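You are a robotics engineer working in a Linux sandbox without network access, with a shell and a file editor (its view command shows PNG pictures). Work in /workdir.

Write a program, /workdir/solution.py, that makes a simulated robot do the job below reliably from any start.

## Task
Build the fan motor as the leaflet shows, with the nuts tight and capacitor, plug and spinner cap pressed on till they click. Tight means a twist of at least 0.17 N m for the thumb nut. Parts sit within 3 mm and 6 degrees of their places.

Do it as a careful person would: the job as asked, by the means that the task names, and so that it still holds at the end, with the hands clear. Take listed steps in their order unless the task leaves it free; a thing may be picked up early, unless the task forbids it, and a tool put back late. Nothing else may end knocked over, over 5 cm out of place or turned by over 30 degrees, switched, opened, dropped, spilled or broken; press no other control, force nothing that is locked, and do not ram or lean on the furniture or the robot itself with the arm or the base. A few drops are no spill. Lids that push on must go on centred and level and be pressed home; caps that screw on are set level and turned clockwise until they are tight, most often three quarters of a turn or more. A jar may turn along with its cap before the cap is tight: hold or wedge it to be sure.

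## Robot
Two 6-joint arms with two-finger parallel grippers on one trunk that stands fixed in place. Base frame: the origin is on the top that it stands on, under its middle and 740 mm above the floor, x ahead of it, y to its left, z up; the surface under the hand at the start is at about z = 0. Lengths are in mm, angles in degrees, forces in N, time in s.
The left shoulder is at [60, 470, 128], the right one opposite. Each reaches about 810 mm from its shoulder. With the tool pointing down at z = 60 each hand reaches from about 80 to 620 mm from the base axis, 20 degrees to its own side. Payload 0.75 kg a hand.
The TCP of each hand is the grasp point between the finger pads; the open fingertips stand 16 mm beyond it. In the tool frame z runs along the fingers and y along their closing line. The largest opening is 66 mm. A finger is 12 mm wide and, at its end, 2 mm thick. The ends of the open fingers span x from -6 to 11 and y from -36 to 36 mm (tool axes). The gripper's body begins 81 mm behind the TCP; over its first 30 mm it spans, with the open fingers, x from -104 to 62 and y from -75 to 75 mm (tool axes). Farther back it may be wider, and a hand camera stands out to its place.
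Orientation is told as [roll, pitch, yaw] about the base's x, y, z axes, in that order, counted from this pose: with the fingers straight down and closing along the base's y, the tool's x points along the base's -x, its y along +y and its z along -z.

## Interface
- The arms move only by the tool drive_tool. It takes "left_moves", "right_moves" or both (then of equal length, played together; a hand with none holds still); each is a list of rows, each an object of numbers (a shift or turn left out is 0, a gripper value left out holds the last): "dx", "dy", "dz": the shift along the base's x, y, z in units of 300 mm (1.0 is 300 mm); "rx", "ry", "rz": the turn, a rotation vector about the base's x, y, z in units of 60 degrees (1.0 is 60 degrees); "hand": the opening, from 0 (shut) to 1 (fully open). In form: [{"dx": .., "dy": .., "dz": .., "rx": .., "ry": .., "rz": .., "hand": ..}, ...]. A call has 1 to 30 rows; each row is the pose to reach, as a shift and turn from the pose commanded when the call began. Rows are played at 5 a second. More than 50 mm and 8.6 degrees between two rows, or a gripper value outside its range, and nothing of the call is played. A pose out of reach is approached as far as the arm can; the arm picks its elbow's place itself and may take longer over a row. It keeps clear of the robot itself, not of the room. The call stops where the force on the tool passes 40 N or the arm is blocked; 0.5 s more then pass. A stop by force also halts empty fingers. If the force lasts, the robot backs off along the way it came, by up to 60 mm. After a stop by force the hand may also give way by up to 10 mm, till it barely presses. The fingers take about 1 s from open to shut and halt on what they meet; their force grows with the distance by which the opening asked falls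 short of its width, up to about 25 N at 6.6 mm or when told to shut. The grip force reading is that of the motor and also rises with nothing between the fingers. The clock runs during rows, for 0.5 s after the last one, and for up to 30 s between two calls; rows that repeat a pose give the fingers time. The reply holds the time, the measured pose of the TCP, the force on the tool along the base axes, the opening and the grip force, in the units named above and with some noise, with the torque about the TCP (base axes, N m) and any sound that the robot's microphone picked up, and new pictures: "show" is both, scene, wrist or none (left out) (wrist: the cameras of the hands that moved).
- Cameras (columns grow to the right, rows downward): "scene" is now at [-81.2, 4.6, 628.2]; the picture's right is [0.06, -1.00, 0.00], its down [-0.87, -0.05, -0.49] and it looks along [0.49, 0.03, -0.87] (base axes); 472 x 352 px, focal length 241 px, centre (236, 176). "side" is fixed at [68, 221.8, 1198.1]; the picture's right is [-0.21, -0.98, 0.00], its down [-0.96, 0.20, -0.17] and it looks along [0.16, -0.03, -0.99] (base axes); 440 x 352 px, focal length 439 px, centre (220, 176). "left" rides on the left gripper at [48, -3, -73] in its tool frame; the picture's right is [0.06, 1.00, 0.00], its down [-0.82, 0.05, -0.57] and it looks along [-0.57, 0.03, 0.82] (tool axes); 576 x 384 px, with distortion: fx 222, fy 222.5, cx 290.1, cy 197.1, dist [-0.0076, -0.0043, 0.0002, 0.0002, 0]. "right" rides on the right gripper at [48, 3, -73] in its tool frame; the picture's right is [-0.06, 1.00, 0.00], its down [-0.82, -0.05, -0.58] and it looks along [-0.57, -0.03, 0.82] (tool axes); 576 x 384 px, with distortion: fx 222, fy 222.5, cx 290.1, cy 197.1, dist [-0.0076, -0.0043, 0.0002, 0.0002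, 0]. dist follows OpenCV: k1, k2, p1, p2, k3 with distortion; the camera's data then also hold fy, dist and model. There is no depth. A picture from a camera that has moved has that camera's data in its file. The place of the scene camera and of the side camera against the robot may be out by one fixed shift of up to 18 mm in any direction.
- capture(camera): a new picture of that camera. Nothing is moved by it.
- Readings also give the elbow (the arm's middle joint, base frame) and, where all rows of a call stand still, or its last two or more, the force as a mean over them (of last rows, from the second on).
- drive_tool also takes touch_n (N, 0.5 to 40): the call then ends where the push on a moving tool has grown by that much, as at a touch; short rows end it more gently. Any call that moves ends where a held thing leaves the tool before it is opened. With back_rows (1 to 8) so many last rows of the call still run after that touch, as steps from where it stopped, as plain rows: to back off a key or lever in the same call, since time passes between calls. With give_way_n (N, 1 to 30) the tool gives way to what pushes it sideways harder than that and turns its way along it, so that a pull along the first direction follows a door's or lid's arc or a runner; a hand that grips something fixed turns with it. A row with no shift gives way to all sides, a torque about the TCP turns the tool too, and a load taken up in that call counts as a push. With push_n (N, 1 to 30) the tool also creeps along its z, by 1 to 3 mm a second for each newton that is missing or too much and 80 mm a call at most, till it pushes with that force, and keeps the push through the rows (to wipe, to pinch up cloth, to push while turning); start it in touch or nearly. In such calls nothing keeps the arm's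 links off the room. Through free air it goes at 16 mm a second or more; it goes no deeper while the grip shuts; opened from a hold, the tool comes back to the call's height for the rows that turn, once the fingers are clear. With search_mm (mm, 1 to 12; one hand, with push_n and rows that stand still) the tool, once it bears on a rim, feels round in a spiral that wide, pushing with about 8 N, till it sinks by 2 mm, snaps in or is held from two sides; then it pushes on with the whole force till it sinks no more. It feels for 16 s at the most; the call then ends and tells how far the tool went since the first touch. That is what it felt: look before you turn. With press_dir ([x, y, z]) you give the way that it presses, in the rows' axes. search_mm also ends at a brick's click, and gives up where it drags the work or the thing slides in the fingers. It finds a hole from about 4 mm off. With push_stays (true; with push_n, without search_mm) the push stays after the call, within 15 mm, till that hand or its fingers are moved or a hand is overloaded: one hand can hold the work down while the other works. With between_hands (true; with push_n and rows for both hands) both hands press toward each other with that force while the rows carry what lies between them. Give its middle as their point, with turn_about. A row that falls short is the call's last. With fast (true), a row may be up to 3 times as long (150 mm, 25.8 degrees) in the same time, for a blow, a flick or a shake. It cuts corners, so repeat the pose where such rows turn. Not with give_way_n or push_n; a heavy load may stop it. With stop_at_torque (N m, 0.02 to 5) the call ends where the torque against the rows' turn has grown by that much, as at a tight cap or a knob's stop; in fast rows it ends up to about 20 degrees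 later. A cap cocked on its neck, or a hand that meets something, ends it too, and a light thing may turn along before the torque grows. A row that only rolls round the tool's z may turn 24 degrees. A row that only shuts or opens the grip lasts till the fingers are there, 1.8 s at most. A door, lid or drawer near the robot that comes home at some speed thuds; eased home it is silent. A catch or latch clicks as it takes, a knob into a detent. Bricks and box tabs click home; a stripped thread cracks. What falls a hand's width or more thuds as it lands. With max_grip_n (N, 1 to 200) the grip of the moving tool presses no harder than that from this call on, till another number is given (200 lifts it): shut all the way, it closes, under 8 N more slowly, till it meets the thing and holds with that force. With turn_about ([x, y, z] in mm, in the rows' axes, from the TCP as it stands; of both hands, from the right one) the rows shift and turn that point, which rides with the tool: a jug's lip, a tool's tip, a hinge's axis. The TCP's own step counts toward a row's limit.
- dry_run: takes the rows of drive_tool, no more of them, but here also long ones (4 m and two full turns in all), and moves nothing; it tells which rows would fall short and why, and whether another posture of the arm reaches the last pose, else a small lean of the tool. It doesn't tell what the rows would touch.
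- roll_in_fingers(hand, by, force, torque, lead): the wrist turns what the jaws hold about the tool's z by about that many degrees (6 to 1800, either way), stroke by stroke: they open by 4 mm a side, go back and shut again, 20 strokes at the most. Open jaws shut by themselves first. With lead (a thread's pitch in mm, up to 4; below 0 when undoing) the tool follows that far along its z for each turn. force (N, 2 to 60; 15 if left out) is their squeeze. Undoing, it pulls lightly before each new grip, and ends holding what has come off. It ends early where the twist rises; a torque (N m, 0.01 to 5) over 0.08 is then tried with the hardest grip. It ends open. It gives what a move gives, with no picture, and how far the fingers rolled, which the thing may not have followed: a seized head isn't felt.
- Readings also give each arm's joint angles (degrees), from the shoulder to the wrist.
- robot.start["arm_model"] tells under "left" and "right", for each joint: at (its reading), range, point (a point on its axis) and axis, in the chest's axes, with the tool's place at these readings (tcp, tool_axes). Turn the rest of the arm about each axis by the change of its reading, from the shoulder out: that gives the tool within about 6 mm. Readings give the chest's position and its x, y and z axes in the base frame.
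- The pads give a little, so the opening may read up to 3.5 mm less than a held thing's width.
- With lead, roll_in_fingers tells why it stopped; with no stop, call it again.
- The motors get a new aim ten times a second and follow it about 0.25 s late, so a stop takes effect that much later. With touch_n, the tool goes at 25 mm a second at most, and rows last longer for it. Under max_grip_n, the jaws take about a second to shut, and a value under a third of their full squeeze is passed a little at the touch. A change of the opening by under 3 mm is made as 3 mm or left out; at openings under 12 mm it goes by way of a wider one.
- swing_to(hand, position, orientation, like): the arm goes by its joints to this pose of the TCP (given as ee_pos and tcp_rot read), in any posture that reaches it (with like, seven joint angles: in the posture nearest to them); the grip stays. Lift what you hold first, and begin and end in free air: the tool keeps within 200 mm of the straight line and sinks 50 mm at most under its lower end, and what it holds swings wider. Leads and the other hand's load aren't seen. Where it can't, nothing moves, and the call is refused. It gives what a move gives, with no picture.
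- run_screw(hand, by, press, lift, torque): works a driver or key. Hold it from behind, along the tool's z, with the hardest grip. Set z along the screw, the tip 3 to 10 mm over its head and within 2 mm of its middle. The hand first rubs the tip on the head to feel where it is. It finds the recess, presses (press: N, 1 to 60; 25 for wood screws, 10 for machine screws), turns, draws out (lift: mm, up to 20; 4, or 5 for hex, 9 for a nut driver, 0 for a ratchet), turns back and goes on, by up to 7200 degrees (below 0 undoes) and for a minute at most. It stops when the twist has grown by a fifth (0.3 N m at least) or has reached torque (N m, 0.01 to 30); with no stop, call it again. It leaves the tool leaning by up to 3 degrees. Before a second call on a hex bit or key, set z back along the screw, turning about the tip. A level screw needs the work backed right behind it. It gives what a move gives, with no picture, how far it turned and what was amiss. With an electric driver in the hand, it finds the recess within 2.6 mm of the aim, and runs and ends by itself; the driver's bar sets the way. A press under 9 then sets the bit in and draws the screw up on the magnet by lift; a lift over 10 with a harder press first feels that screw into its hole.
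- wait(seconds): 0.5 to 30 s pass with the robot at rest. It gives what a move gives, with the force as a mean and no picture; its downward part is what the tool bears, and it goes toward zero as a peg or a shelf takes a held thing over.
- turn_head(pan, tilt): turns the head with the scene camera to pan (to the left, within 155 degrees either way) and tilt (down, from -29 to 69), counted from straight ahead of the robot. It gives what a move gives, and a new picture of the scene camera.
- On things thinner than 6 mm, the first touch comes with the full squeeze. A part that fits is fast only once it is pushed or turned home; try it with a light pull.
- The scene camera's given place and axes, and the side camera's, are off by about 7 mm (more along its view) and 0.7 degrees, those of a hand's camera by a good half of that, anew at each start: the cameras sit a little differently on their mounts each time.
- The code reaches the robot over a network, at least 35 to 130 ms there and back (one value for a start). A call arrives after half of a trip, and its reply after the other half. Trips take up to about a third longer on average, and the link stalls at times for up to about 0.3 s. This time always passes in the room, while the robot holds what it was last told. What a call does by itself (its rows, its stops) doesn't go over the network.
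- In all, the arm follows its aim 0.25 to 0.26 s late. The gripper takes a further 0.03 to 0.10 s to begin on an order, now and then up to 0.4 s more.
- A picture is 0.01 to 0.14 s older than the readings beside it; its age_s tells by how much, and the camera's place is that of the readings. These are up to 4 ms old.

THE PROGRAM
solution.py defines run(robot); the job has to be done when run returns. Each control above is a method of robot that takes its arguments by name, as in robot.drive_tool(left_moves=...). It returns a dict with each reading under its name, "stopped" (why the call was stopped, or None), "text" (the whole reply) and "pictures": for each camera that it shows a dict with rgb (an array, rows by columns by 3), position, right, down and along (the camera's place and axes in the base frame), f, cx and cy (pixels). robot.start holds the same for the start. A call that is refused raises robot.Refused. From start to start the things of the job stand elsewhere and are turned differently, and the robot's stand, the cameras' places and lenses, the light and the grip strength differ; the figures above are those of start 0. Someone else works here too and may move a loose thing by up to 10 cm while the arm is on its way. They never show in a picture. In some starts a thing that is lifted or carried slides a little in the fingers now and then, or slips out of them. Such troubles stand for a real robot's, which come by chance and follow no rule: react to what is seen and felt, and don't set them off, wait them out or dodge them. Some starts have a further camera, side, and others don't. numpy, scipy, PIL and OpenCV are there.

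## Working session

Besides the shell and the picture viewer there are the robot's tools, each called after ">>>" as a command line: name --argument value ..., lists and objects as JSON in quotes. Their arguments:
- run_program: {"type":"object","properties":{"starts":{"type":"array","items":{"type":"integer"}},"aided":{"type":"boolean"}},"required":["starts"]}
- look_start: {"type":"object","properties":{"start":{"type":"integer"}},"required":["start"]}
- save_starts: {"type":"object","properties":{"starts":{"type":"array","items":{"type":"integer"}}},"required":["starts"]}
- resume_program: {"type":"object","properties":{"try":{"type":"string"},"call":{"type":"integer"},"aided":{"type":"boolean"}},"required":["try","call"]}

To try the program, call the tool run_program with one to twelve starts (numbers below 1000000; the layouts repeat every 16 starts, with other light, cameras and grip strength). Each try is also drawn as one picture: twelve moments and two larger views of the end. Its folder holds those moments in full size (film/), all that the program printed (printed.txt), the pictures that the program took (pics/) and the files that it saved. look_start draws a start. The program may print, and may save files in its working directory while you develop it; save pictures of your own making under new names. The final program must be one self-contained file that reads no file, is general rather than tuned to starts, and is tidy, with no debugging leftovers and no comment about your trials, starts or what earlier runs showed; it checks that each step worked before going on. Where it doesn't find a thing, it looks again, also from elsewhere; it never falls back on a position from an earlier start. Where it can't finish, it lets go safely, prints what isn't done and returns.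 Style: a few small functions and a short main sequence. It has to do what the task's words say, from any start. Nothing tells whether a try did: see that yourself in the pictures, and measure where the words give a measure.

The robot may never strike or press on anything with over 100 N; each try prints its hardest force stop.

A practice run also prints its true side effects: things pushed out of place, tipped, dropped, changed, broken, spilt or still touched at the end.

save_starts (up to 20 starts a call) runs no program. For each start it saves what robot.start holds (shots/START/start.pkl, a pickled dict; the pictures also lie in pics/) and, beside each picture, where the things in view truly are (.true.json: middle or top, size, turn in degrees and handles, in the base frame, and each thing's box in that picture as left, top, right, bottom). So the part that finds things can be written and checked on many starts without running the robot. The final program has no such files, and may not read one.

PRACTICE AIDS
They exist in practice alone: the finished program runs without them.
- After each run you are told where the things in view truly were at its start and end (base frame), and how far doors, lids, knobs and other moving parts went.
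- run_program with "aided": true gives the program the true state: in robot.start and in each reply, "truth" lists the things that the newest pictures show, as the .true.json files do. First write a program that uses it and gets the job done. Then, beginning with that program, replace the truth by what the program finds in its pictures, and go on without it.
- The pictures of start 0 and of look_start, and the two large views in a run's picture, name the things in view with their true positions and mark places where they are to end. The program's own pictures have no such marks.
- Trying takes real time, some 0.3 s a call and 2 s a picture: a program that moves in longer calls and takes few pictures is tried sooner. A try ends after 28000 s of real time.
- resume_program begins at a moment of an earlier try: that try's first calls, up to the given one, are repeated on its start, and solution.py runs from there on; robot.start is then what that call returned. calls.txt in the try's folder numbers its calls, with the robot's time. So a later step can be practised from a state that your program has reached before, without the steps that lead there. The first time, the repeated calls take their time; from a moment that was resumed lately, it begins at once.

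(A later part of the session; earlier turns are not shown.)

```bash
cd /workdir; cat src/d_arm.py src/e_view.py
```

```text
# ---------------------------------------------------------------- arms

UPPER_ARM, FOREARM, WRIST_TO_TCP = np.array([59.55, 0, 300]), 300.0, 199.7
JOINT_RANGES = np.array([(-170, 170), (-100, 67), (16, 174), (-150, 150), (10, 123), (-172, 172)])
# Degrees that each joint sags for a mm of lever of the elbow, the wrist and the tool, and that it trails unloaded.
SAG = np.array([(0, 0, 0), (7, 14, 11), (0, 11, 3), (0, 0, 21), (0, 0, 21), (0, 0, 0)]) / 1e4
FRICTION = np.array([0.18, 0.42, 0.25, 0.18, 0.2, 0.25])
SHOULDER, ROLL = np.eye(6)[[1, 5]]
FINGERS_DOWN = pose(np.diag([-1.0, 1, -1]))


def read_pose(reply, side):
    angles = Rotation.from_euler('xyz', reply[side + '_tcp_rot'], degrees=True)
    return pose(angles.as_matrix(), reply[side + '_ee_pos']) @ FINGERS_DOWN


def camera_pose(picture):
    u, _, v = np.linalg.svd(np.transpose([picture['right'], picture['down'], picture['along']]))
    return pose(u @ v, picture['position'])


class Arm:
    """One arm. Its joints sag under their commands and trail them as they move, so the commands lead by as much."""

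    def __init__(self, robot, side):
        self.robot, self.side, self.sign = robot, side, 1 if side == 'left' else -1
        self.shoulder = np.add(robot.start['arm_model'][side]['point'][1], robot.start['chest position']).round()
        self.offsets, self.white, self.load, self.held_gap, self.clicked = np.zeros(6), None, None, 0, False
        self.note(robot.start)
        self.lead = self.lead_for(self.joints, 0)
        self.mount = inverse(self.tool) @ camera_pose(robot.start['pictures'][side])

    def note(self, reply):
        self.reply = reply
        self.joints = self.solve(read_pose(reply, self.side))[0] + self.offsets
        self.gap = reply[self.side + '_finger_gap']
        self.push = reply[self.side + '_ft_force'][2]
        self.clicked |= 'click' in reply['text']

    @property
    def tool(self):
        return self.chain(self.joints)[0]

    def chain(self, joints):
        """The tool's pose at these joint angles, and a point and a direction of each joint's axis."""
        axes = (-self.sign * Z, Y, Y, -self.sign * X, Y, -self.sign * X)
        links = (0 * X, UPPER_ARM, FOREARM * X, 0 * X, 0 * X, WRIST_TO_TCP * X)
        frame, points, directions = shift(*self.shoulder), [], []
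        for angle, axis, link in zip(joints - np.array([0, 0, 90, 0, 0, 0]), axes, links):
            points.append(frame[:3, 3])
            directions.append(frame[:3, :3] @ axis)
            frame = frame @ turn(axis, angle) @ shift(*link)
        return frame @ turn(Y, 90), np.array(points), np.array(directions)

    def solve(self, tools):
        """The joint angles for one tool pose or a stack of them, and how many degrees of range each has to spare."""
        x, y, z = np.moveaxis(tools[..., :3, 3] - WRIST_TO_TCP * tools[..., :3, 2] - self.shoulder, -1, 0)
        upper, kink = np.linalg.norm(UPPER_ARM), np.arctan2(UPPER_ARM[0], UPPER_ARM[2])
        bend = np.arccos(np.clip((x * x + y * y + z * z - upper ** 2 - FOREARM ** 2) / (2 * upper * FOREARM), -1, 1))
        lean = np.arctan2(np.hypot(x, y), z) - np.arctan2(FOREARM * np.sin(bend), upper + FOREARM * np.cos(bend))
        heading = np.arctan2(y, x)
        forearm = Rotation.from_euler('yz', np.stack([lean + bend - np.pi / 2, heading], -1).reshape(-1, 2))
        m = np.swapaxes(forearm.as_matrix(), 1, 2).reshape(tools[..., :3, :3].shape) @ tools[..., :3, :3]
        joints = np.degrees(np.stack([
            -self.sign * heading, lean - kink, bend + kink, -self.sign * np.arctan2(m[..., 1, 2], -m[..., 2, 2]),
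            np.arccos(m[..., 0, 2].clip(-1, 1)), -self.sign * np.arctan2(m[..., 0, 1], -m[..., 0, 0])], -1))
        return joints, np.minimum(joints - JOINT_RANGES[:, 0], JOINT_RANGES[:, 1] - joints).min(axis=-1)

    def line(self, goal, joints):
        """Joint angles along the straight line to a tool pose, from where these joint angles put the tool."""
        start = self.chain(joints)[0]
        step = difference(goal, start)
        count = int(max(np.linalg.norm(step[:3]) / 20, np.degrees(np.linalg.norm(step[3:])) / 8)) + 1
        path = self.solve(np.array([nudged(start, step * n / count) for n in range(1, count + 1)]))[0]
        return list(np.unwrap(np.r_[[joints], path], period=360, axis=0)[1:])

    def lead_for(self, joints, ways):
        """How far the command lies from these joint angles while each joint moves up (1) or down (-1) or rests (0)."""
        tool, pivots, axes = self.chain(joints)
        levers = np.cross(axes[:, None], np.array([pivots[2], pivots[3], tool[:3, 3]]) - pivots[:, None]) @ -Z
        sag = np.sum(SAG * levers, axis=1)
        return ways * (FRICTION + 0.45 * np.abs(sag)) - sag

    def within_friction(self, factor):
        return self.lead.clip(self.lead_for(self.joints, -factor), self.lead_for(self.joints, factor))

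    def commands(self, path, speed, pace):
        """Joint commands that take the joints along a path at up to so many mm a second and degrees a row, and the
        way that each joint moves last. The first command only takes up the friction."""
        result, ways = [], np.zeros(6)
        for last, joints in zip([self.joints, *path], path):
            turned = np.where(np.abs(joints - last) > 0.05, np.sign(joints - last), ways)
            if not result or np.any(turned != ways):
                result.append(last + self.lead_for(last, 0.7 * turned))
            ways, gone = turned, difference(self.chain(joints)[0], self.chain(last)[0])
            count = int(max(np.linalg.norm(gone[:3]) / (speed / 5), np.degrees(np.linalg.norm(gone[3:])) / pace)) + 1
            result += list(np.linspace(result[-1], joints + self.lead_for(joints, ways), count + 1)[1:])
        return result, ways

    def send(self, commands, opening=None, **options):
        """One call that plays joint commands, or none; tells whether it was stopped."""
        poses = [self.chain(joints - self.offsets)[0] for joints in [self.joints + self.lead, *commands]]
        steps = [difference(goal, poses[0]) / np.repeat([300, np.pi / 3], 3) for goal in poses[1:]]
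        rows = [dict(zip(('dx', 'dy', 'dz', 'rx', 'ry', 'rz'), step.tolist())) for step in steps] or [{}, {}]
        if opening is not None:
            rows = [dict(row, hand=min(opening / 66, 1)) for row in rows]
        command = commands[-1] if len(commands) else self.joints + self.lead
        self.note(self.robot.drive_tool(**{self.side + '_moves': rows}, **options))
        self.lead, stopped = command - self.joints, self.reply['stopped']
        if stopped:
            self.lead = self.within_friction(1) * ('the measured one' not in stopped)
        if self.load and self.gap < self.held_gap - 3:
            load, self.load = self.load, None
            raise Mishap(f'the {load.kind.name} slipped out of the fingers', apply(self.tool @ load.at, load.kind.middle))
        return bool(stopped)

    def drive(self, path, speed=200, touching=False, show='none', **options):
        """Takes the joints along a path and tells whether they were stopped. A move through free air also shows how
        far the commands truly lead."""
        pace, chunk = (23, 7) if options.get('fast') else (7.5, 22)
        commands, ways = self.commands(path, speed, pace)
        if 'touch_n' in options:
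            self.send([commands.pop(0)])
        commands += commands[-1:] * (show != 'none')
        for first in range(0, len(commands), chunk):
            if self.send(commands[first:first + chunk], show=show if first + chunk >= len(commands) else 'none', **options):
                return True
        if not touching:
            self.lead += np.where(ways, 0.6 * (self.lead_for(self.joints, ways) - self.lead), 0)
            self.lead = self.within_friction(1.4)
        return False

    def move(self, goal, **options):
        """A straight line to a tool pose."""
        return self.drive(self.line(goal, self.joints), **options)

    def feel(self, goal, force=10, speed=25):
        """A straight line to a tool pose that ends where the hand bears on something; tells whether it does."""
        free = self.push
        for _ in range(3):
            if not self.move(goal, touching=True, touch_n=force, speed=speed) or self.push > free + force / 2:
                break
        return self.push > free + force / 2

    def grip(self, opening, **options):
        self.send([], opening, **options)

    def trim(self, goal, point, tolerance):
        """Works off what friction leaves of the way to a tool pose, as seen at a point in the tool's axes. Small
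        errors go by the shoulder and the wrist alone, whose moves scatter least."""
        used, scale = [1, 3, 4, 5], np.array([1, 1, 1, 50])
        for number in range(8):
            tool, pivots, axes = self.chain(self.joints)
            here = apply(tool, point)
            slopes = twist(pivots, axes, here)[[0, 1, 2, 5]][:, used] * scale[:, None]
            step = np.linalg.solve(slopes, np.r_[apply(goal, point) - here, difference(goal, tool)[5]] * scale)
            sizes = np.abs(step) * np.linalg.norm(slopes, axis=0)
            needed = sizes > np.maximum(tolerance * (1 + number / 7), [1, 0, 0, 0])
            log('    trim off', apply(goal, point) - here, 'tilt', difference(goal, tool)[3:] * 57.3, 'lead', self.lead - self.lead_for(self.joints, 0), 'push', self.push)
            if not needed.any():
                return
            if sizes[1:3].max() > 2.5:
                self.move(goal, speed=40)
            else:
                self.drive([self.joints + np.degrees(step * needed) @ np.eye(6)[used]])

    def dipped(self, joints, mm):
        """The joint angles at which a turn of the shoulder alone has lowered the tool by so many mm."""
        return joints + SHOULDER * np.degrees(mm / np.linalg.norm((self.chain(joints)[0][:3, 3] - self.shoulder)[:2]))


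# ---------------------------------------------------------------- pictures

PAINT_MEANS, PAINT_SPREADS = np.split(np.array(list(COLOURS.values()), np.float32), 2, axis=1)
TO_COLOUR = np.array([[1 / 3, -0.56, 0.83], [1 / 3, -0.27, -1.39], [1 / 3, 0.83, 0.56]], np.float32)


def likeness(colours, paints):
    """From 0 to 1, how well colours agree with paints."""
    off = (colours - PAINT_MEANS[paints]) / PAINT_SPREADS[paints]
    return (1 + np.einsum('...i,...i', off, off) / 9) ** -4


def paint_density(colours):
    """How likely each paint is to show these colours, with the paints along the first axis."""
    paints = np.arange(len(PAINT)).reshape((-1,) + (1,) * (colours.ndim - 1))
    return likeness(colours, paints) / PAINT_SPREADS.prod(axis=1)[paints]


def lens(focal, x, y, fy=None):
    return np.array([(focal, 0, x), (0, fy or focal, y), (0, 0, 1.0)])


class View:
    """A hand camera's picture, with the camera's pose and the part of the picture that the hand leaves free."""

    def __init__(self, arm, picture):
        self.arm, self.read, self.gap = arm, arm.joints - arm.offsets, arm.gap
        self.lens = lens(picture['f'], picture['cx'], picture['cy'], picture.get('fy'))
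        rgb = np.ascontiguousarray(picture['rgb'])
        self.image = cv2.GaussianBlur(cv2.undistort(rgb, self.lens, np.float64(picture.get('dist', [0] * 5))), (0, 0), 0.5)
        self.place()
        self.table = self.table_colour(arm.white)

    def place(self):
        self.tool = self.arm.chain(self.read + self.arm.offsets)[0]
        self.at = self.tool @ self.arm.mount
        self.free = np.ones(self.image.shape[:2], np.uint8)
        for finger in finger_corners(self.gap):
            pixels = np.rint(self.project(apply(self.tool, finger))).astype(np.int32)
            cv2.fillConvexPoly(self.free, cv2.convexHull(pixels), 0)
        self.free = cv2.erode(self.free, np.ones((7, 7), np.uint8), borderValue=0)

    @property
    def hand(self):
        """The fingers and what they hold, as pairs of solid and pose."""
        fingers = [(FINGER, self.tool @ np.diag([1, side, 1, 1]) @ shift(y=self.gap / 2)) for side in (1, -1)]
        return fingers + [(self.arm.load.kind, self.tool @ self.arm.load.at)] if self.arm.load else fingers

    def without(self, things):
        """The free part of the picture, less what shows things higher than the board."""
        mask = self.free.copy()
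        for solid, at in things:
            triangles = solid.facing(at, self.at[:3, 3])
            triangles = triangles[(triangles[..., 2].max(axis=1) > 12.5) | (solid not in (BASE, BOARD))]
            for corners in np.rint(self.project(triangles).clip(-3000, 3000)).astype(np.int32):
                cv2.fillConvexPoly(mask, corners, 0)
        return cv2.erode(mask, None)

    def table_colour(self, white):
        """The commonest colour at the table's level is the table's; a hue known before narrows the choice."""
        below = self.at[:3, 3] * [1, 1, 0] + np.mgrid[-200:200:5, -200:200:5, :1].reshape(3, -1).T
        below = below[self.shows(below) & (below[:, 0] > 50) & (below[:, 0] < 500)]
        colours = np.log(self.sample(self.project(np.r_[below, [self.at[:3, 3]]])[None])[0] + np.float32(10)) @ TO_COLOUR
        warm = (colours[:, 1] < -0.1) & (colours[:, 1] > -0.65)
        near = warm if white is None else np.linalg.norm(colours[:, 1:] - white[1:], axis=1) < 0.08
        return np.median(colours[near], axis=0).astype(np.float32) if near.sum() > 50 or white is None else white

    def colours(self, rgb):
        return np.log(rgb + np.float32(10)) @ TO_COLOUR - self.table

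    def project(self, points):
        pixels = apply(inverse(self.at), points) @ self.lens.T
        return pixels[..., :2] / np.maximum(pixels[..., 2:], 1e-3)

    def sample(self, pixels, image=None):
        """The picture, or a map of the same size, at pixels given as rows by columns by 2."""
        pixels = pixels.clip(-9, 9999).astype(np.float32)
        return cv2.remap(self.image if image is None else image, pixels, None, cv2.INTER_LINEAR)

    def shows(self, points):
        return self.sample(self.project(points)[None], self.free)[0] > 0 if len(points) else np.zeros(0, bool)

    def outline(self, solid, at, others=(), masked=True):
        index, paints = solid.outline(at, self.at, others)
        points = apply(at, solid.points[index])
        seen = self.shows(points) if masked else np.all(np.abs(self.project(points) / self.lens[:2, 2] - 1) < 0.93, axis=1)
        return index[seen], paints[seen]

    def contrast(self, solid, at):
        """Above 0 where the picture is lighter at a solid's light paints than at its dark ones."""
        eye = self.at[:3, 3]
        areas = np.sum(solid.areas * unit(apply(inverse(at), eye) - solid.triangles[:, 0]), axis=1).clip(0)
        points, which = solid.scatter(areas / (np.bincount(solid.paints, areas)[solid.paints] + 20), 400)
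        points = apply(at, points)
        seen = self.shows(points) & ~hidden(points, solid.facing(at, eye), self.at)
        expected = PAINT_MEANS[solid.paints[which], 0]
        lightness = self.colours(self.sample(self.project(points)[None])[0])[:, 0]
        return np.sum((expected - np.sum(expected * seen) / max(seen.sum(), 1)) * lightness * seen) / (seen.sum() + 3)

    def lines(self, points, tangents):
        """Where pieces of edge lie in the picture, the direction to their left, and their length."""
        pixels = self.project(points)
        along = self.project(points + tangents) - pixels
        return pixels, unit(along)[:, ::-1] * [1, -1], np.linalg.norm(along, axis=1)

    def match(self, pixels, normals, paints, spread):
        """How far to its left each piece of edge is found in the picture, and from 0 to 1 how surely."""
        taps = np.arange(-np.ceil(2.5 * spread) - 2, np.ceil(2.5 * spread) + 2.1, 0.5, dtype=np.float32)
        across = pixels[:, None] + taps[:, None] * normals[:, None]
        beside = 0.8 * normals[:, None, ::-1] * [1, -1]
        profile = (self.sample(across + beside).astype(np.float32) + self.sample(across - beside)) / 2
        slope = profile[:, 5:-1] - profile[:, 1:-5]
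        slope = np.sqrt(np.einsum('...i,...i', slope, slope) / 12)
        before, here, after = slope[:, :-2], slope[:, 1:-1], slope[:, 2:]
        row, tap = np.nonzero((here > before) & (here >= after))
        before, here, after = before[row, tap], here[row, tap], after[row, tap]
        offset = taps[tap + 4] + 0.25 * (before - after) / (before - 2 * here + after)
        weight = here ** 2 / (here ** 2 + 16) * np.exp(-0.5 * (offset / spread) ** 2)
        for paint, side in ((paints[row, 0], tap + 7), (paints[row, 1], tap + 1)):
            weight *= np.where(paint < 0, 1, 0.4 + 0.6 * np.sqrt(likeness(self.colours(profile[row, side]), paint)))
        best, order = np.zeros((2, len(pixels))), weight.argsort()
        best[:, row[order]] = offset[order], weight[order]
        return best

    def equations(self, solid, at, outline, spread):
        """The normal equations for the step that nudges a solid onto its edges, and the length of edge that was
        found and that was sought."""
        index, paints = outline
        if not len(index):
            return np.zeros((6, 6)), np.zeros(6), np.zeros(2)
        points = apply(at, solid.points[index])
        pixels, normals, length = self.lines(points, solid.tangents[index] @ at[:3, :3].T)
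        offset, weight = self.match(pixels, normals, paints, spread)
        local = apply(inverse(self.at), points)
        pull = normals * self.lens[0, 0] / local[:, 2:]
        pull = np.c_[pull, -np.sum(pull * local[:, :2], axis=1) / local[:, 2]] @ self.at[:3, :3].T
        slopes = np.c_[pull, np.cross(points - at[:3, 3], pull)]
        weighted = slopes.T * weight * length.clip(0, 3) / (3 * spread ** 2)
        return weighted @ slopes, weighted @ offset, np.array([weight @ length, length.sum()])


Fit = collections.namedtuple('Fit', 'at information share length')


def fit(solid, views, expected, prior, others=(), spreads=(2.5, 2, 1.5, 1.2, 1, 0.8, 0.8), start=None, masked=True):
    """Fits a solid to its edges. Gives its pose as the last view has it (the views' places disagree a little),
    what the pictures tell of that, the share of its edges that was found, and their length in pixels."""
    spring = stiffness(0.8, 0.3) * (1 if len(views) > 1 else 1e6)
    at = expected if start is None else start
    own = [at] * len(views)
    for number, spread in enumerate(spreads):
        if number % 4 == 0:
            outlines = [view.outline(solid, place, others, masked) for view, place in zip(views, own)]
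        terms = [view.equations(solid, place, outline, spread) for view, place, outline in zip(views, own, outlines)]
        gives = [np.linalg.inv(matrix + spring) for matrix, _, _ in terms]
        pulls = [vector + matrix @ difference(place, at) for (matrix, vector, _), place in zip(terms, own)]
        information = sum(spring @ give @ matrix for give, (matrix, _, _) in zip(gives, terms))
        pull = sum(spring @ give @ pull for give, pull in zip(gives, pulls)) + prior @ difference(expected, at)
        step = np.linalg.solve(information + prior, pull)
        own = [nudged(at, give @ (pull + spring @ step)) for give, pull in zip(gives, pulls)]
        at = nudged(at, step)
    found, sought = sum(lengths for _, _, lengths in terms)
    return Fit(own[-1], information, found / (sought + 1e-9), sought)


class Patch:
    """A view turned toward a spot and scaled to a thing's radius, as maps of how much each pixel speaks for an edge
    in each of 8 directions and for each paint. Known things in front of the spot leave it blank."""
    SIZE = 100

    def __init__(self, view, spot, radius, known=()):
        camera, size = aimed(view.at[:3, 3], spot), self.SIZE
        distance = np.linalg.norm(spot - camera[:3, 3])
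        self.pixel = (radius + 5) / 34
        own = lens(distance / self.pixel, size / 2 - 0.5, size / 2 - 0.5)
        self.eye, self.projection = camera[:3, 3], own @ inverse(camera)[:3]
        warp = own @ camera[:3, :3].T @ view.at[:3, :3] @ np.linalg.inv(view.lens)
        rgb = cv2.warpPerspective(view.image, lens(2, 0.5, 0.5) @ warp, (2 * size, 2 * size))
        rgb = cv2.resize(np.float32(rgb), (size, size), interpolation=cv2.INTER_AREA)
        behind, covered = self.scenery(camera, own, distance, radius, known)
        self.free = cv2.erode(cv2.warpPerspective(view.free, warp, (size, size)) * ~covered, None, borderValue=0)
        density = paint_density(view.colours(rgb))
        expected = np.take_along_axis(density, behind[None], 0)[0] + 0.15 * density[:2].sum(0) + 0.1 * density.mean(0)
        paints = np.log((density + 2) / (expected + 2)).clip(-2, 2) / 2
        self.maps = np.float32(np.r_[self.edges(rgb, distance / view.lens[0, 0]), paints] * self.free).ravel()

    def scenery(self, camera, own, distance, radius, known):
        """The paint that known things show at each pixel, and where they stand in front of the spot."""
        grid = np.stack([*np.mgrid[0.5:self.SIZE:2, 0.5:self.SIZE:2][::-1], np.ones((self.SIZE // 2,) * 2)], -1)
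        points = apply(camera, grid.reshape(-1, 3) @ np.linalg.inv(own).T * distance)
        fronts = [solid.front(at, self.eye) for solid, at in known]
        triangles = [apply(at, solid.triangles[front]) for (solid, at), front in zip(known, fronts)]
        paints = np.concatenate([solid.paints[front] for (solid, _), front in zip(known, fronts)] + [[0]])
        ratio, which = cast(points, np.concatenate(triangles + [np.zeros((0, 3, 3))]), camera)
        maps = np.where(ratio > 0, paints[which], 0), ratio > distance / (distance - radius)
        return [m.reshape(grid.shape[:2]).repeat(2, 0).repeat(2, 1) for m in maps]

    def edges(self, rgb, source_pixel):
        gx, gy = (cv2.Sobel(rgb, -1, dx, 1 - dx) * max(source_pixel / self.pixel, 1) / 8 for dx in (1, 0))
        xx, xy, yy = (np.einsum('ijk,ijk->ij', a, b) / 3 for a, b in ((gx, gx), (gx, gy), (gy, gy)))
        maps = []
        for angle in np.arange(8) * np.pi / 8:
            c, s = np.float32([np.cos(angle), np.sin(angle)])
            across = (xx * s * s - 2 * xy * c * s + yy * c * c) / (xx + yy + 1e-3)
            maps.append(cv2.GaussianBlur(cv2.dilate(across ** 4 * (xx + yy) / (xx + yy + 30), None), (0, 0), 1) - 0.45)
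        return maps

    def score(self, solid, poses):
        """How much speaks for a solid at each of a stack of poses: by its edges, by its paints; and how much might."""
        toward = np.einsum('nij,ni->nj', poses[:, :3, :3], self.eye - apply(poses, solid.middle))
        directions, which = np.unique((toward @ DIRECTIONS.T).argmax(axis=1), return_inverse=True)
        points, paints, sizes = (np.array(column)[which] for column in zip(*map(solid.sketch, directions)))
        projection = np.float32(self.projection @ poses)
        local = projection[:, None, :, :3] @ np.swapaxes(points, 2, 3)
        spots = local[:, ::2] + projection[:, None, :, 3:]
        spots = spots[:, :, :2] / spots[:, :, 2:]
        along = local[:, 1, :2] - spots[:, 0] * local[:, 1, 2:]
        bins = np.rint(np.arctan2(along[:, 1], along[:, 0]) * (8 / np.pi)).astype(np.int32) % 8
        spots = (spots + 0.5).clip(0, self.SIZE - 1).astype(np.int32)
        cells = spots[:, :, 1] * self.SIZE + spots[:, :, 0]
        sizes = sizes / [self.pixel, 8 * self.pixel ** 2]
        found = self.maps[np.stack([bins, 8 + paints], axis=1) * self.SIZE ** 2 + cells].mean(axis=2) * sizes
        return np.c_[found, np.sum(self.free.ravel()[cells].mean(axis=2) * sizes, axis=1)]


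def climb(solid, patches, poses, rounds, settle=lambda tried: tried):
    """Random search from a stack of poses. Each round keeps so many, tries so many shaken copies of each, and
    shakes by so many mm and degrees. Gives the poses that are left, the best first."""
    def rate(poses):
        return sum(patch.score(solid, poses)[:, :2].sum(axis=1) for patch in patches)
    scores = rate(poses)
    for keep, copies, mm, degrees in rounds:
        kept = poses[np.argsort(-scores)[:keep]]
        steps = RANDOM.normal(size=(len(kept), copies, 6)) * np.r_[np.ones(3) * mm, np.radians(np.ones(3) * degrees)]
        steps[:, 0] = 0
        steps, parents = steps.reshape(-1, 6), kept.repeat(copies, axis=0)
        rotations = Rotation.from_rotvec(steps[:, 3:]).as_matrix() @ parents[:, :3, :3]
        tried = settle(pose(rotations, apply(parents, solid.middle) + steps[:, :3] - rotations @ solid.middle))
        scores = rate(tried).reshape(len(kept), copies)
        poses, scores = tried[np.arange(len(kept)) * copies + scores.argmax(axis=1)], scores.max(axis=1)
    return poses[np.argsort(-scores)]
```

```bash
cd /workdir; cat src/f_find.py src/g_calibrate.py src/h_plan.py
```

```text
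# ---------------------------------------------------------------- finding things

class Relief:
    """How high things stand over each spot of the table."""
    CELL, CORNER, SHAPE = 1.5, np.array([-150, -630]), np.array([600, 980])

    def __init__(self, things, heights=0):
        self.heights = np.zeros(self.SHAPE, np.float32)
        triangles = [solid.facing(at, at[:3, 3] + 1e6 * Z) for solid, at in things]
        triangles = np.concatenate(triangles + [np.zeros((0, 3, 3))])
        corners = np.int32(((triangles[..., :2] - self.CORNER) / self.CELL - 0.5)[..., ::-1] * 16)
        tops = triangles[..., 2].max(axis=1)
        for index in tops.argsort():
            cv2.fillConvexPoly(self.heights, corners[index], tops[index], shift=4)
        self.heights, self.grown = np.maximum(self.heights, heights), {}

    def under(self, points, margin=0):
        """The greatest height within a margin of each point; the least one, for a margin below 0."""
        if margin not in self.grown:
            self.grown[margin] = (cv2.dilate if margin > 0 else cv2.erode)(self.heights, disc(abs(margin) / self.CELL))
        return self.grown[margin][self.cells(points)]

    def cells(self, points):
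        return tuple(((points[..., n] - self.CORNER[n]) / self.CELL).astype(np.int32).clip(0, self.SHAPE[n] - 1) for n in (0, 1))

    def settle(self, kind, poses, free=0.0):
        """The poses, each raised or lowered till it lies within so many mm of resting."""
        points = apply(poses, kind.hull)
        low, high = (np.max(self.under(points, margin) - points[..., 2], axis=-1) for margin in (-3, 3 if free else -3))
        return pose(poses[..., :3, :3], poses[..., :3, 3] + np.clip(0, low - free, high + free)[..., None] * Z)


def disc(radius):
    return cv2.getStructuringElement(cv2.MORPH_ELLIPSE, (2 * int(round(radius)) + 1,) * 2)


class Hints:
    """What the views agree on about a rectangle of the table, apart from the known things: where each paint is,
    and where anything at all stands."""
    LEVELS = (2, 12, 34)

    def __init__(self, views, known, low, high, step=3):
        self.step = step
        self.grid = np.stack(np.meshgrid(*map(np.arange, low, high, [step] * 2), 0, indexing='ij'), -1)[:, :, 0] * 1.0
        ground = Relief(known)
        floor = self.grid + ground.under(self.grid)[..., None].clip(0, 12) * Z
        usual = np.ones((len(PAINT),) + floor.shape[:2], np.float32)
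        usual[:2], usual[PAINT['plate']] = 4, np.where(ground.under(self.grid, 3) == 10, 8, 0.3 if known else 4)
        masks = [view.without(known) for view in views]
        self.maps = np.array([self.agreement(views, masks, floor + level * Z, usual) for level in self.LEVELS])
        self.occupied = np.uint8(np.sum(self.maps[0] * (usual <= 1), axis=0) > 0.3)

    def agreement(self, views, masks, points, usual):
        total, weights = np.zeros_like(usual), np.zeros_like(usual[0])
        for view, mask in zip(views, masks):
            pixels, rays = view.project(points), view.at[:3, 3] - points
            weight = view.sample(pixels, mask) * np.float32(rays[..., 2] * 250 / np.einsum('...i,...i', rays, rays)) ** 2
            seen = weight > 0.05
            density = paint_density(view.colours(view.sample(pixels)[seen])) * usual[:, seen]
            total[:, seen] += weight[seen] * np.sqrt(density / (density.sum(axis=0) + 2))
            weights[seen] += weight[seen]
        return (total / (weights + 0.05)) ** 2

    def forget(self, kind, at):
        footprint = Relief([(kind, at)]).under(self.grid, 4.5) > 0
        self.maps[:, :, footprint], self.occupied[footprint] = 0, 0

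    def blobs(self):
        """Where something stands that is more than a speck, where it is large, and the bulk of what is large."""
        some = cv2.morphologyEx(cv2.morphologyEx(self.occupied, cv2.MORPH_OPEN, disc(1)), cv2.MORPH_CLOSE, disc(2))
        _, labels, stats, _ = cv2.connectedComponentsWithStats(some)
        large = some * (stats[labels, cv2.CC_STAT_AREA] * self.step ** 2 > 4000)
        return some, large, cv2.morphologyEx(large, cv2.MORPH_OPEN, disc(24 / self.step))

    def heights(self):
        """A guess at the height of unknown things, as for a Relief: a large one may be a leaflet on its stand."""
        some, large, _ = self.blobs()
        inward = cv2.distanceTransform(cv2.morphologyEx(large, cv2.MORPH_CLOSE, disc(5)), cv2.DIST_L2, 3) * self.step
        beside_arm = np.hypot(self.grid[..., 0], np.abs(self.grid[..., 1]) - 470) < 240
        heights = np.maximum(some * 40.0, (inward > 0) * (70 + 5 * inward).clip(0, np.where(beside_arm, 130, 330)))
        scale, corner = self.step / Relief.CELL, (self.grid[0, 0, :2] - Relief.CORNER) / Relief.CELL - 0.5
        return cv2.warpAffine(np.float32(heights), np.c_[scale * np.eye(2), corner[::-1]], tuple(Relief.SHAPE[::-1]),
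                              flags=cv2.INTER_NEAREST)

    def spots(self, paints, inner, outer):
        """Places with these paints in a ring around them and little beside it, the likeliest first."""
        rim = max(12, (outer - inner) // 3)
        radius = self.step * np.hypot(*np.indices(disc((outer + rim) / self.step).shape) - round((outer + rim) / self.step))
        band, beside = (inner <= radius) & (radius <= outer), (inner - rim < radius) & (radius < outer + rim)
        kernel = band / band.sum() - 0.6 * (beside & ~band) / (beside & ~band).sum()
        _, large, bulk = self.blobs()
        allowed = 1 - (0.8 * cv2.dilate(large, disc(2)) + 0.2 * bulk) * (outer < 30)
        while True:
            heat = self.maps[:, [PAINT[name] for name in paints]].sum(axis=1).max(axis=0)
            heat = cv2.filter2D(heat, -1, kernel, borderType=cv2.BORDER_REPLICATE) * allowed
            if heat.max() < 0.03:
                return
            spot = self.grid[np.unravel_index(heat.argmax(), heat.shape)]
            allowed[np.linalg.norm(self.grid - spot, axis=2) < outer + 6] = 0
            yield spot


def best_views(views, spot, radius, count):
    """The views that show a spot largest and freest, from differing directions; the best comes last."""
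    around = spot + radius * 0.7 * DIRECTIONS[::7]
    rays = np.array([view.at[:3, 3] - spot for view in views])
    merit = np.array([view.shows(around).mean() for view in views]) ** 2 / np.linalg.norm(rays, axis=1)
    chosen, least = [], max(merit.max() / 5, 1e-4)
    while len(chosen) < count and merit.max() > least:
        chosen.append(merit.argmax())
        merit *= (np.linalg.norm(unit(rays) - unit(rays[chosen[-1]]), axis=1) / 0.4).clip(0, 1)
    return [views[index] for index in chosen[::-1]]


class Part:
    """A thing that was found: its kind, its pose, how well it fits the pictures, and how much of them it explains."""

    def __init__(self, kind, at, quality=0.0, evidence=0.0):
        self.kind, self.at, self.quality, self.evidence = kind, at, quality, evidence

    @property
    def middle(self):
        return apply(self.at, self.kind.middle)

    @property
    def leans(self):
        return np.min((self.at @ self.kind.alike)[:, 2, :3] @ self.kind.downs.T) > -np.cos(np.radians(3))


def rated(kind, fitted, patches, leaning=False):
    edges, paints, possible = sum(patch.score(kind, fitted.at[None])[0] for patch in patches)
    DBG.append((kind.name, leaning, fitted.share, edges / (possible + 100), paints / (possible + 100), possible))
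    quality = fitted.share + (edges + paints) / (possible + 100) - 0.04 * leaning
    return Part(kind, fitted.at, quality, (edges + paints) * fitted.share * (0.9 if leaning else 1))


def posed(kind, views, patches, spot, ground, known, leaning):
    """The pose near a spot in which a kind of thing best explains the views, either at rest or leaning."""
    count, size = 4000 // min(len(kind.alike), 4), kind.radius
    yaws = Rotation.from_rotvec(RANDOM.uniform(0, 2 * np.pi, (count, 1)) * Z).as_matrix()
    rotations = (Rotation.random(count, RANDOM).as_matrix() if leaning else
                 yaws @ np.array(kind.rests)[RANDOM.integers(len(kind.rests), size=count), :3, :3])
    middles = spot + RANDOM.normal(size=(count, 3)) * (size / 5 + 1) * [1, 1, 0]
    rounds = [(keep, copies, size * mm, degrees * np.array([leaning, leaning, 1])) for keep, copies, mm, degrees in
              ((50, 14, 0.1, 10), (20, 20, 0.06, 6), (8, 24, 0.035, 3.5), (3, 24, 0.02, 2))]
    poses = climb(kind, patches, ground.settle(kind, pose(rotations, middles - rotations @ kind.middle)), rounds,
                  lambda tried: ground.settle(kind, tried, 1.5))
    best, prior = (poses[0], stiffness((4, 4, 1), 8)) if leaning else (ground.settle(kind, poses[0]), stiffness((4, 4, 0.3), (0.5, 0.5, 8)))
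    return rated(kind, fit(kind, views, best, prior, known, (2, 1.5, 1.2, 1), poses[0]), patches, leaning)


def recognise(kinds, views, spot, ground, known):
    """The likeliest of these kinds of thing near a spot."""
    radius = max(kind.radius for kind in kinds)
    centre = spot * [1, 1, 0] + (ground.under(spot, -3) + min(radius * 0.6, kinds[0].middle[2])) * Z
    views = best_views(views, centre, radius, 3)
    if not views:
        return Part(kinds[0], pose(position=spot))
    patches = [Patch(view, centre, radius + 4, known) for view in views]
    parts = sorted((posed(kind, views, patches, spot, ground, known, False) for kind in kinds), key=lambda part: -part.evidence)
    uneven = ground.under(parts[0].middle, 24) - ground.under(parts[0].middle, -24) > 2
    if radius < 40 and (uneven or parts[0].quality < 0.7):
        parts += [posed(part.kind, views, patches, spot, ground, known, True) for part in parts[:3] if part.quality > 0.2]
    return max(parts, key=lambda part: part.evidence)


def track(kind, view, expected, prior, known, mm=5, degrees=6):
    """A thing that is expected within so many mm and degrees of a pose, as a view shows it."""
    patch = Patch(view, apply(expected, kind.middle), kind.radius + mm, known)
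    rounds = [(1, 300, mm, degrees), (1, 160, mm / 2, degrees / 2), (1, 90, mm / 4, degrees / 4)]
    starts = expected, climb(kind, [patch], expected[None], rounds)[0]
    return max((rated(kind, fit(kind, [view], expected, prior, known, start=start), [patch]) for start in starts),
               key=lambda part: part.quality)


def find_in(view, kind, poses):
    """The fit of a large thing in a view whose own place is only roughly known, near one of these poses."""
    patch = Patch(view, apply(poses[len(poses) // 2], kind.middle), 1.1 * kind.radius)
    at = climb(kind, [patch], poses, [(20, 20, 5, (2.5, 2.5, 4)), (6, 40, 3, 2), (3, 50, 1.5, 1)])[0]
    return fit(kind, [view], at, stiffness(10, 4), spreads=WIDE)


def find_fixed(kind, views, guesses, mm, degrees):
    """The pose of the base or the board, which stand flat. Each guess is a set of poses at one spot."""
    grid = np.linspace(-mm, mm, 13)
    shaken = np.array([shift(x, y) @ turn(Z, yaw) for x in grid for y in grid for yaw in np.linspace(-degrees, degrees, 11)])
    for poses in guesses:
        near = best_views(views, poses[0][:3, 3], kind.radius, 3)
        fits = [[find_in(view, kind, at @ shaken) for view in near] for at in poses]
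        best = max(fits, key=lambda row: sum(f.share + view.contrast(kind, f.at) for f, view in zip(row, near)))
        DBG.append(np.round([np.mean([f.share + view.contrast(kind, f.at) for f, view in zip(row, near)]) for row in fits], 2))
        if near and np.mean([f.share for f in best]) > 0.27:
            at = np.median([f.at for f in best], axis=0)
            return shift(*at[:2, 3]) @ turn(Z, np.degrees(np.arctan2(at[1, 0], at[0, 0])))
    raise Unfinished(f'the {kind.name} was not found')


WIDE = (5, 4, 3, 2.5, 2, 1.5, 1.2, 1, 0.8, 0.8)
DBG = []


# ---------------------------------------------------------------- calibration

class Calibration:
    """Finds the base and the board, and with them the offsets of the arms' joints and their cameras' true mounts."""
    PRIOR = np.r_[np.tile(np.r_[np.radians([1, 0.7, 0.7, 2, 2, 2]), 3, 3, 3, np.radians([0.3] * 3)], 2), 50, 50, 1, 50, 50, 1]

    def __init__(self, arms, views):
        self.arms, self.mounts = arms, [arm.mount for arm in arms]
        self.values, self.first, self.places, self.sightings = np.zeros(30), {}, {}, []
        own = [view for view in views if view.arm is arms[0]]
        spots = itertools.islice(Hints(own, [], (100, -50), (480, 420), 6).spots(('plate', 'grey'), 0, 85), 4)
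        self.settle(BASE, find_fixed(BASE, own, [shift(*spot) @ QUARTERS for spot in spots], 35, 45), views)
        spots = itertools.islice(Hints(views, list(self.places.items()), (100, -400), (480, 420), 6).spots(('wood',), 0, 135), 3)
        beside = self.places[BASE] @ shift(y=-2 * BOARD.corners[:, 1].max())
        self.settle(BOARD, find_fixed(BOARD, views, [[beside]] + [shift(*spot) @ QUARTERS for spot in spots], 60, 30), views)

    def settle(self, kind, at, views):
        self.first[kind] = self.places[kind] = at
        for arm in self.arms:
            self.sight(kind, [view for view in views if view.arm is arm])
        for view in views:
            view.place()

    def sight(self, kind, views):
        """Fits a fixed thing in each view that shows enough of it, the best view first."""
        def shown(view):
            return view.shows(apply(self.places[kind], kind.points)).mean()
        count = 0
        for view in sorted(views, key=lambda view: -shown(view) / np.linalg.norm((view.at - self.places[kind])[:3, 3])):
            view.place()
            at = self.places[kind]
            if shown(view) < 0.4:
                continue
            if count < 2:
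                fitted = find_in(view, kind, np.array([shift(x, y) @ at for x in range(-30, 31, 6) for y in range(-30, 31, 6)]))
            else:
                fitted = fit(kind, [view], at, stiffness(10, 3), spreads=WIDE)
            if fitted.share > 0.3:
                count += 1
                self.add(view, kind, fitted)

    def add(self, view, kind, fitted):
        far = max(np.linalg.norm((view.at - fitted.at)[:3, 3]) / 300, 1) ** 2
        spread = np.linalg.inv(fitted.information + stiffness(50, 20)) + np.linalg.inv(stiffness(0.4 * far, 0.15 * far))
        self.sightings.append((view.arm, view.read, kind, inverse(view.at) @ fitted.at, np.linalg.inv(spread)))
        for tolerance in (300, 20):
            self.adjust(tolerance)

    def adjust(self, tolerance):
        """One step toward the values that explain all sightings; those off by more than the tolerance count less."""
        matrix, vector = np.diag(self.PRIOR ** -2), -self.values / self.PRIOR ** 2
        for arm, read, kind, seen, weight in self.sightings:
            tool, points, axes = arm.chain(read + arm.offsets)
            camera, own, thing = tool @ arm.mount, 12 * self.arms.index(arm), 24 + 3 * (kind is BOARD)
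            off, at, slopes = difference(self.places[kind], camera @ seen), (camera @ seen)[:3, 3], np.zeros((6, 30))
            slopes[:, own:own + 6], slopes[:3, own + 6:own + 9] = twist(points, axes, at), tool[:3, :3]
            slopes[:, own + 9:own + 12] = twist(camera[:3, 3], tool[:3, :3].T, at)
            slopes[[0, 1, 5], range(thing, thing + 3)] = -1
            weighted = slopes.T @ weight / (1 + off @ weight @ off / tolerance)
            matrix, vector = matrix + weighted @ slopes, vector + weighted @ off
        self.values += np.linalg.solve(matrix, vector)
        for arm, mount, values in zip(self.arms, self.mounts, self.values[:24].reshape(2, 12)):
            arm.offsets, arm.mount = np.degrees(values[:6]), nudged(mount, values[6:])
            arm.note(arm.reply)
        for (kind, first), (x, y, yaw) in zip(self.first.items(), self.values[24:].reshape(2, 3)):
            self.places[kind] = nudged(first, np.array([x, y, 0, 0, 0, yaw]))


# ---------------------------------------------------------------- grips, and room for the hand

TIP = 16
APPROACH = 36
SPARE_OPENING = 10
YAWS = np.array([turn(Z, yaw) for yaw in range(0, 360, 30)])
MAST = Solid(tube(0, 34, 0, 700, 'black'), 50), np.eye(4)

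Grips = collections.namedtuple('Grips', 'holds widths leans costs')


def pinch(height, width, depths, heading=0, radius=0, cost=0.0, reach=135, middle=3.25):
    """Grips on a point of a thing, closing along its y turned by a heading. The fingertips go by each of the depths
    beyond the point, and the hand leans by up to so many degrees from the thing's axis."""
    point = turn(Z, heading) @ shift(0, radius, height)
    return [(point @ turn(Y, lean) @ half @ FINGERS_DOWN @ shift(-middle, 0, depth - TIP), width, abs(lean), cost + 0.4 * n)
            for lean in np.arange(-reach, reach + 1, 7.5) for half in QUARTERS[::2] for n, depth in enumerate(depths)]


def grips(*pinches):
    return Grips(*map(np.array, zip(*itertools.chain(*pinches))))


POLE_GRIPS = grips(pinch(44.5, 13.2, (3,), 90), pinch(44.5, 27.6, (3, -1), cost=0.5))
GRIPS = {
    BEARING: grips(pinch(5.5, 30, (2.7, 1))),
    YOKE: grips(pinch(17, 27.2, (8,), -45, 53.6, reach=30)),
    RED_POLE: POLE_GRIPS,
    YELLOW_POLE: POLE_GRIPS,
    ROTOR: grips(pinch(128, 8, (8,), reach=30), pinch(62, 9.8, (5,), cost=1)),
    SPACER: grips(pinch(7, 18, (3, 1))),
    SHIELD: grips(pinch(32, 39.8, (6,), reach=15)),
    NUT: grips(pinch(9.5, 23, (3.5, 1), middle=1)),
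    PLUG: grips(pinch(20, 24, (4, 1, -1.5), 90), pinch(20, 11.6, (4,), cost=0.3)),
    CAPACITOR: grips(pinch(21, 38, (5, 2, 0), 90), pinch(21, 15.6, (5,), cost=0.3)),
    COLLAR: grips(pinch(5.5, 22, (2.8, 1))),
    IMPELLER: grips(pinch(22, 40.6, (3.5,), -105, reach=15)),
    CAP: grips(pinch(8, 26, (4, 1))),
}


def hand_shape():
    """Points on the hand, each with the way it goes as the hand opens, grouped by the margin in mm that they need."""
    def skin(corners, step):
        loops = corners.reshape(-1, 4, 3)
        loops = np.concatenate([np.linspace(a, b, int(abs(a[0, 2] - b[0, 2]) / step) + 2) for a, b in zip(loops, loops[1:])])
        return np.concatenate([loops, (loops + np.roll(loops, 1, axis=1)) / 2]).reshape(-1, 3)
    fingers = np.concatenate([skin(corners, 7) for corners in finger_corners(0.01)])
    ways = np.sign(fingers) * Y / 2
    body = np.mgrid[-104:62:14j, -75:75:13j, -81:-80].reshape(3, -1).T
    body = body[(np.abs(body[:, 0]) < 45) | (np.abs(body[:, 1]) < 40)]
    body = np.concatenate([body, ring(14, -72, 6) + 48 * X, body[::3] - 45 * Z] + [ring(50, z, 10) for z in (-160, -200, -240)])
    low = fingers[:, 2] > -10
    return [(1.5, fingers[low], ways[low]), (3, fingers[~low], ways[~low]), (6, body, 0 * body)]


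HAND = hand_shape()


def costs(arm, tools, openings, relief):
    """How awkward each of these tool poses is; infinite where it is out of reach or the hand has no room."""
    shape = tools.shape[:-2]
    tools, openings = tools.reshape(-1, 4, 4), np.broadcast_to(openings, shape).ravel()
    total = np.where((tools[:, 2, 2] < -0.55) & (np.abs(tools[:, 2, 1]) < 0.5), 1 + tools[:, 2, 2] + 2 * np.abs(tools[:, 2, 1]), np.inf)
    fine = np.flatnonzero(np.isfinite(total))
    if len(fine):
        joints, spare = arm.solve(tools[fine])
        spare = np.minimum(spare, arm.solve(tools[fine] @ shift(z=-APPROACH))[1])
        total[fine] += np.where(spare < 2, np.inf, (14 - spare).clip(0) / 10)
        total[fine] += np.abs(joints - arm.joints).max(axis=1) / 400 + np.abs(joints[:, 3]) / 200
    for margin, points, ways in HAND:
        fine = np.flatnonzero(np.isfinite(total))
        for chunk in np.array_split(fine, len(fine) // 400 + 1):
            spots = apply(tools[chunk], points + ways * openings[chunk, None, None])
            for factor, cost in ((0, np.inf), (1, 4), (2, 0.6), (4, 0.25)):
                clash = np.any(relief.under(spots, margin * factor) + margin / 2 > spots[..., 2], axis=-1)
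                total[chunk[clash]] += cost
    return total.reshape(shape)


def roomy(arm, tool, openings, relief):
    """The widest of these openings that isn't awkward at a tool pose."""
    openings = np.minimum(openings, 66)
    return openings[np.argmin(costs(arm, np.array([tool] * len(openings)), openings, relief) - openings / 60)]


def route(arm, goal, relief, floor):
    """Joint angles along a short way to a tool pose that keeps the hand and its load clear of things, and that
    crosses the table no lower than the floor."""
    points = np.concatenate([points + ways * arm.gap for _, points, ways in HAND]
                            + ([apply(arm.load.at, arm.load.kind.hull)] if arm.load else []))
    ends, best = (arm.tool, goal), (np.inf, None)
    for detour, height, pull in sorted((height + 2 * pull, height, pull) for height in range(0, 360, 30) for pull in (0, 30, 90)):
        vias = [shift(*pull * unit((arm.shoulder - end[:3, 3]) * [1, 1, 0]) + max(height - end[2, 3], 0) * Z) @ end for end in ends]
        joints, spare = arm.solve(np.array(vias))
        if detour / 100 > best[0] or (spare.min() < 0 < detour) or (0 < height <= min(end[2, 3] for end in ends)):
            continue
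        up = arm.line(vias[0], arm.joints)
        count = int(max(np.abs(joints[1] - up[-1]).max() / 5, np.linalg.norm(vias[0] - vias[1]) / 15)) + 2
        path = up + list(np.linspace(up[-1], joints[1], count)) + arm.line(goal, joints[1])
        spots = apply(np.array([arm.chain(angles)[0] for angles in path]), points)
        cost = detour / 100 + sum(weight * np.any(relief.under(spots, margin) + margin > spots[..., 2], axis=1).sum()
                                  for margin, weight in ((0, 30), (6, 3), (13.5, 0.5)))
        if np.linalg.norm((ends[0] - goal)[:2, 3]) > 40:
            cost += max(floor - spots[len(up):len(up) + count, :, 2].min(), 0) / 25
        best = min(best, (cost, path), key=lambda pair: pair[0])
    return best[1]


def resting(kind):
    """The poses in which a kind of thing can be set down with its middle over the origin; the upright ones first."""
    alike = kind.alike[::ROUND // 2] if kind.round else kind.alike
    turned = [rest @ same for rest in kind.rests for same in alike]
    poses = [shift(*-apply(at, kind.middle)[:2], -apply(at, kind.hull)[:, 2].min()) @ at for at in turned]
    return np.array(poses), np.arange(len(poses)) < len(alike)


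def free_spots(arms, relief, radius, near):
    """Poses on flat tops with room for a thing of this radius that these arms reach, and what each costs."""
    flat = (relief.heights < 12.5) & (cv2.dilate(relief.heights, None) == cv2.erode(relief.heights, None))
    grid = np.mgrid[110:440:6, -150:440:6, :1].reshape(3, -1).T * 1.0
    room = cv2.distanceTransform(np.uint8(flat), cv2.DIST_L2, 5)[relief.cells(grid)] * relief.CELL - radius
    cost = np.where(room > 3, (45 - room).clip(0) / 20, np.inf) + np.linalg.norm(grid - near, axis=1) / 300
    cost += sum(relief.under(grid, margin) > 95 for margin in (60, 110))
    for arm in arms:
        reach = np.linalg.norm((grid - arm.shoulder)[:, :2], axis=1)
        cost += ((reach - 520).clip(0) / 50) ** 2 + (260 - reach).clip(0) / 30
    chosen = []
    while len(chosen) < 10 and np.isfinite(cost.min()):
        spot = grid[cost.argmin()]
        chosen.append((shift(*spot[:2], relief.under(spot)), cost.min()))
        cost[np.linalg.norm(grid - spot, axis=1) < 35] = np.inf
    if not chosen:
        raise Unfinished('there is no free spot to put a part down')
    return map(np.array, zip(*chosen))
```

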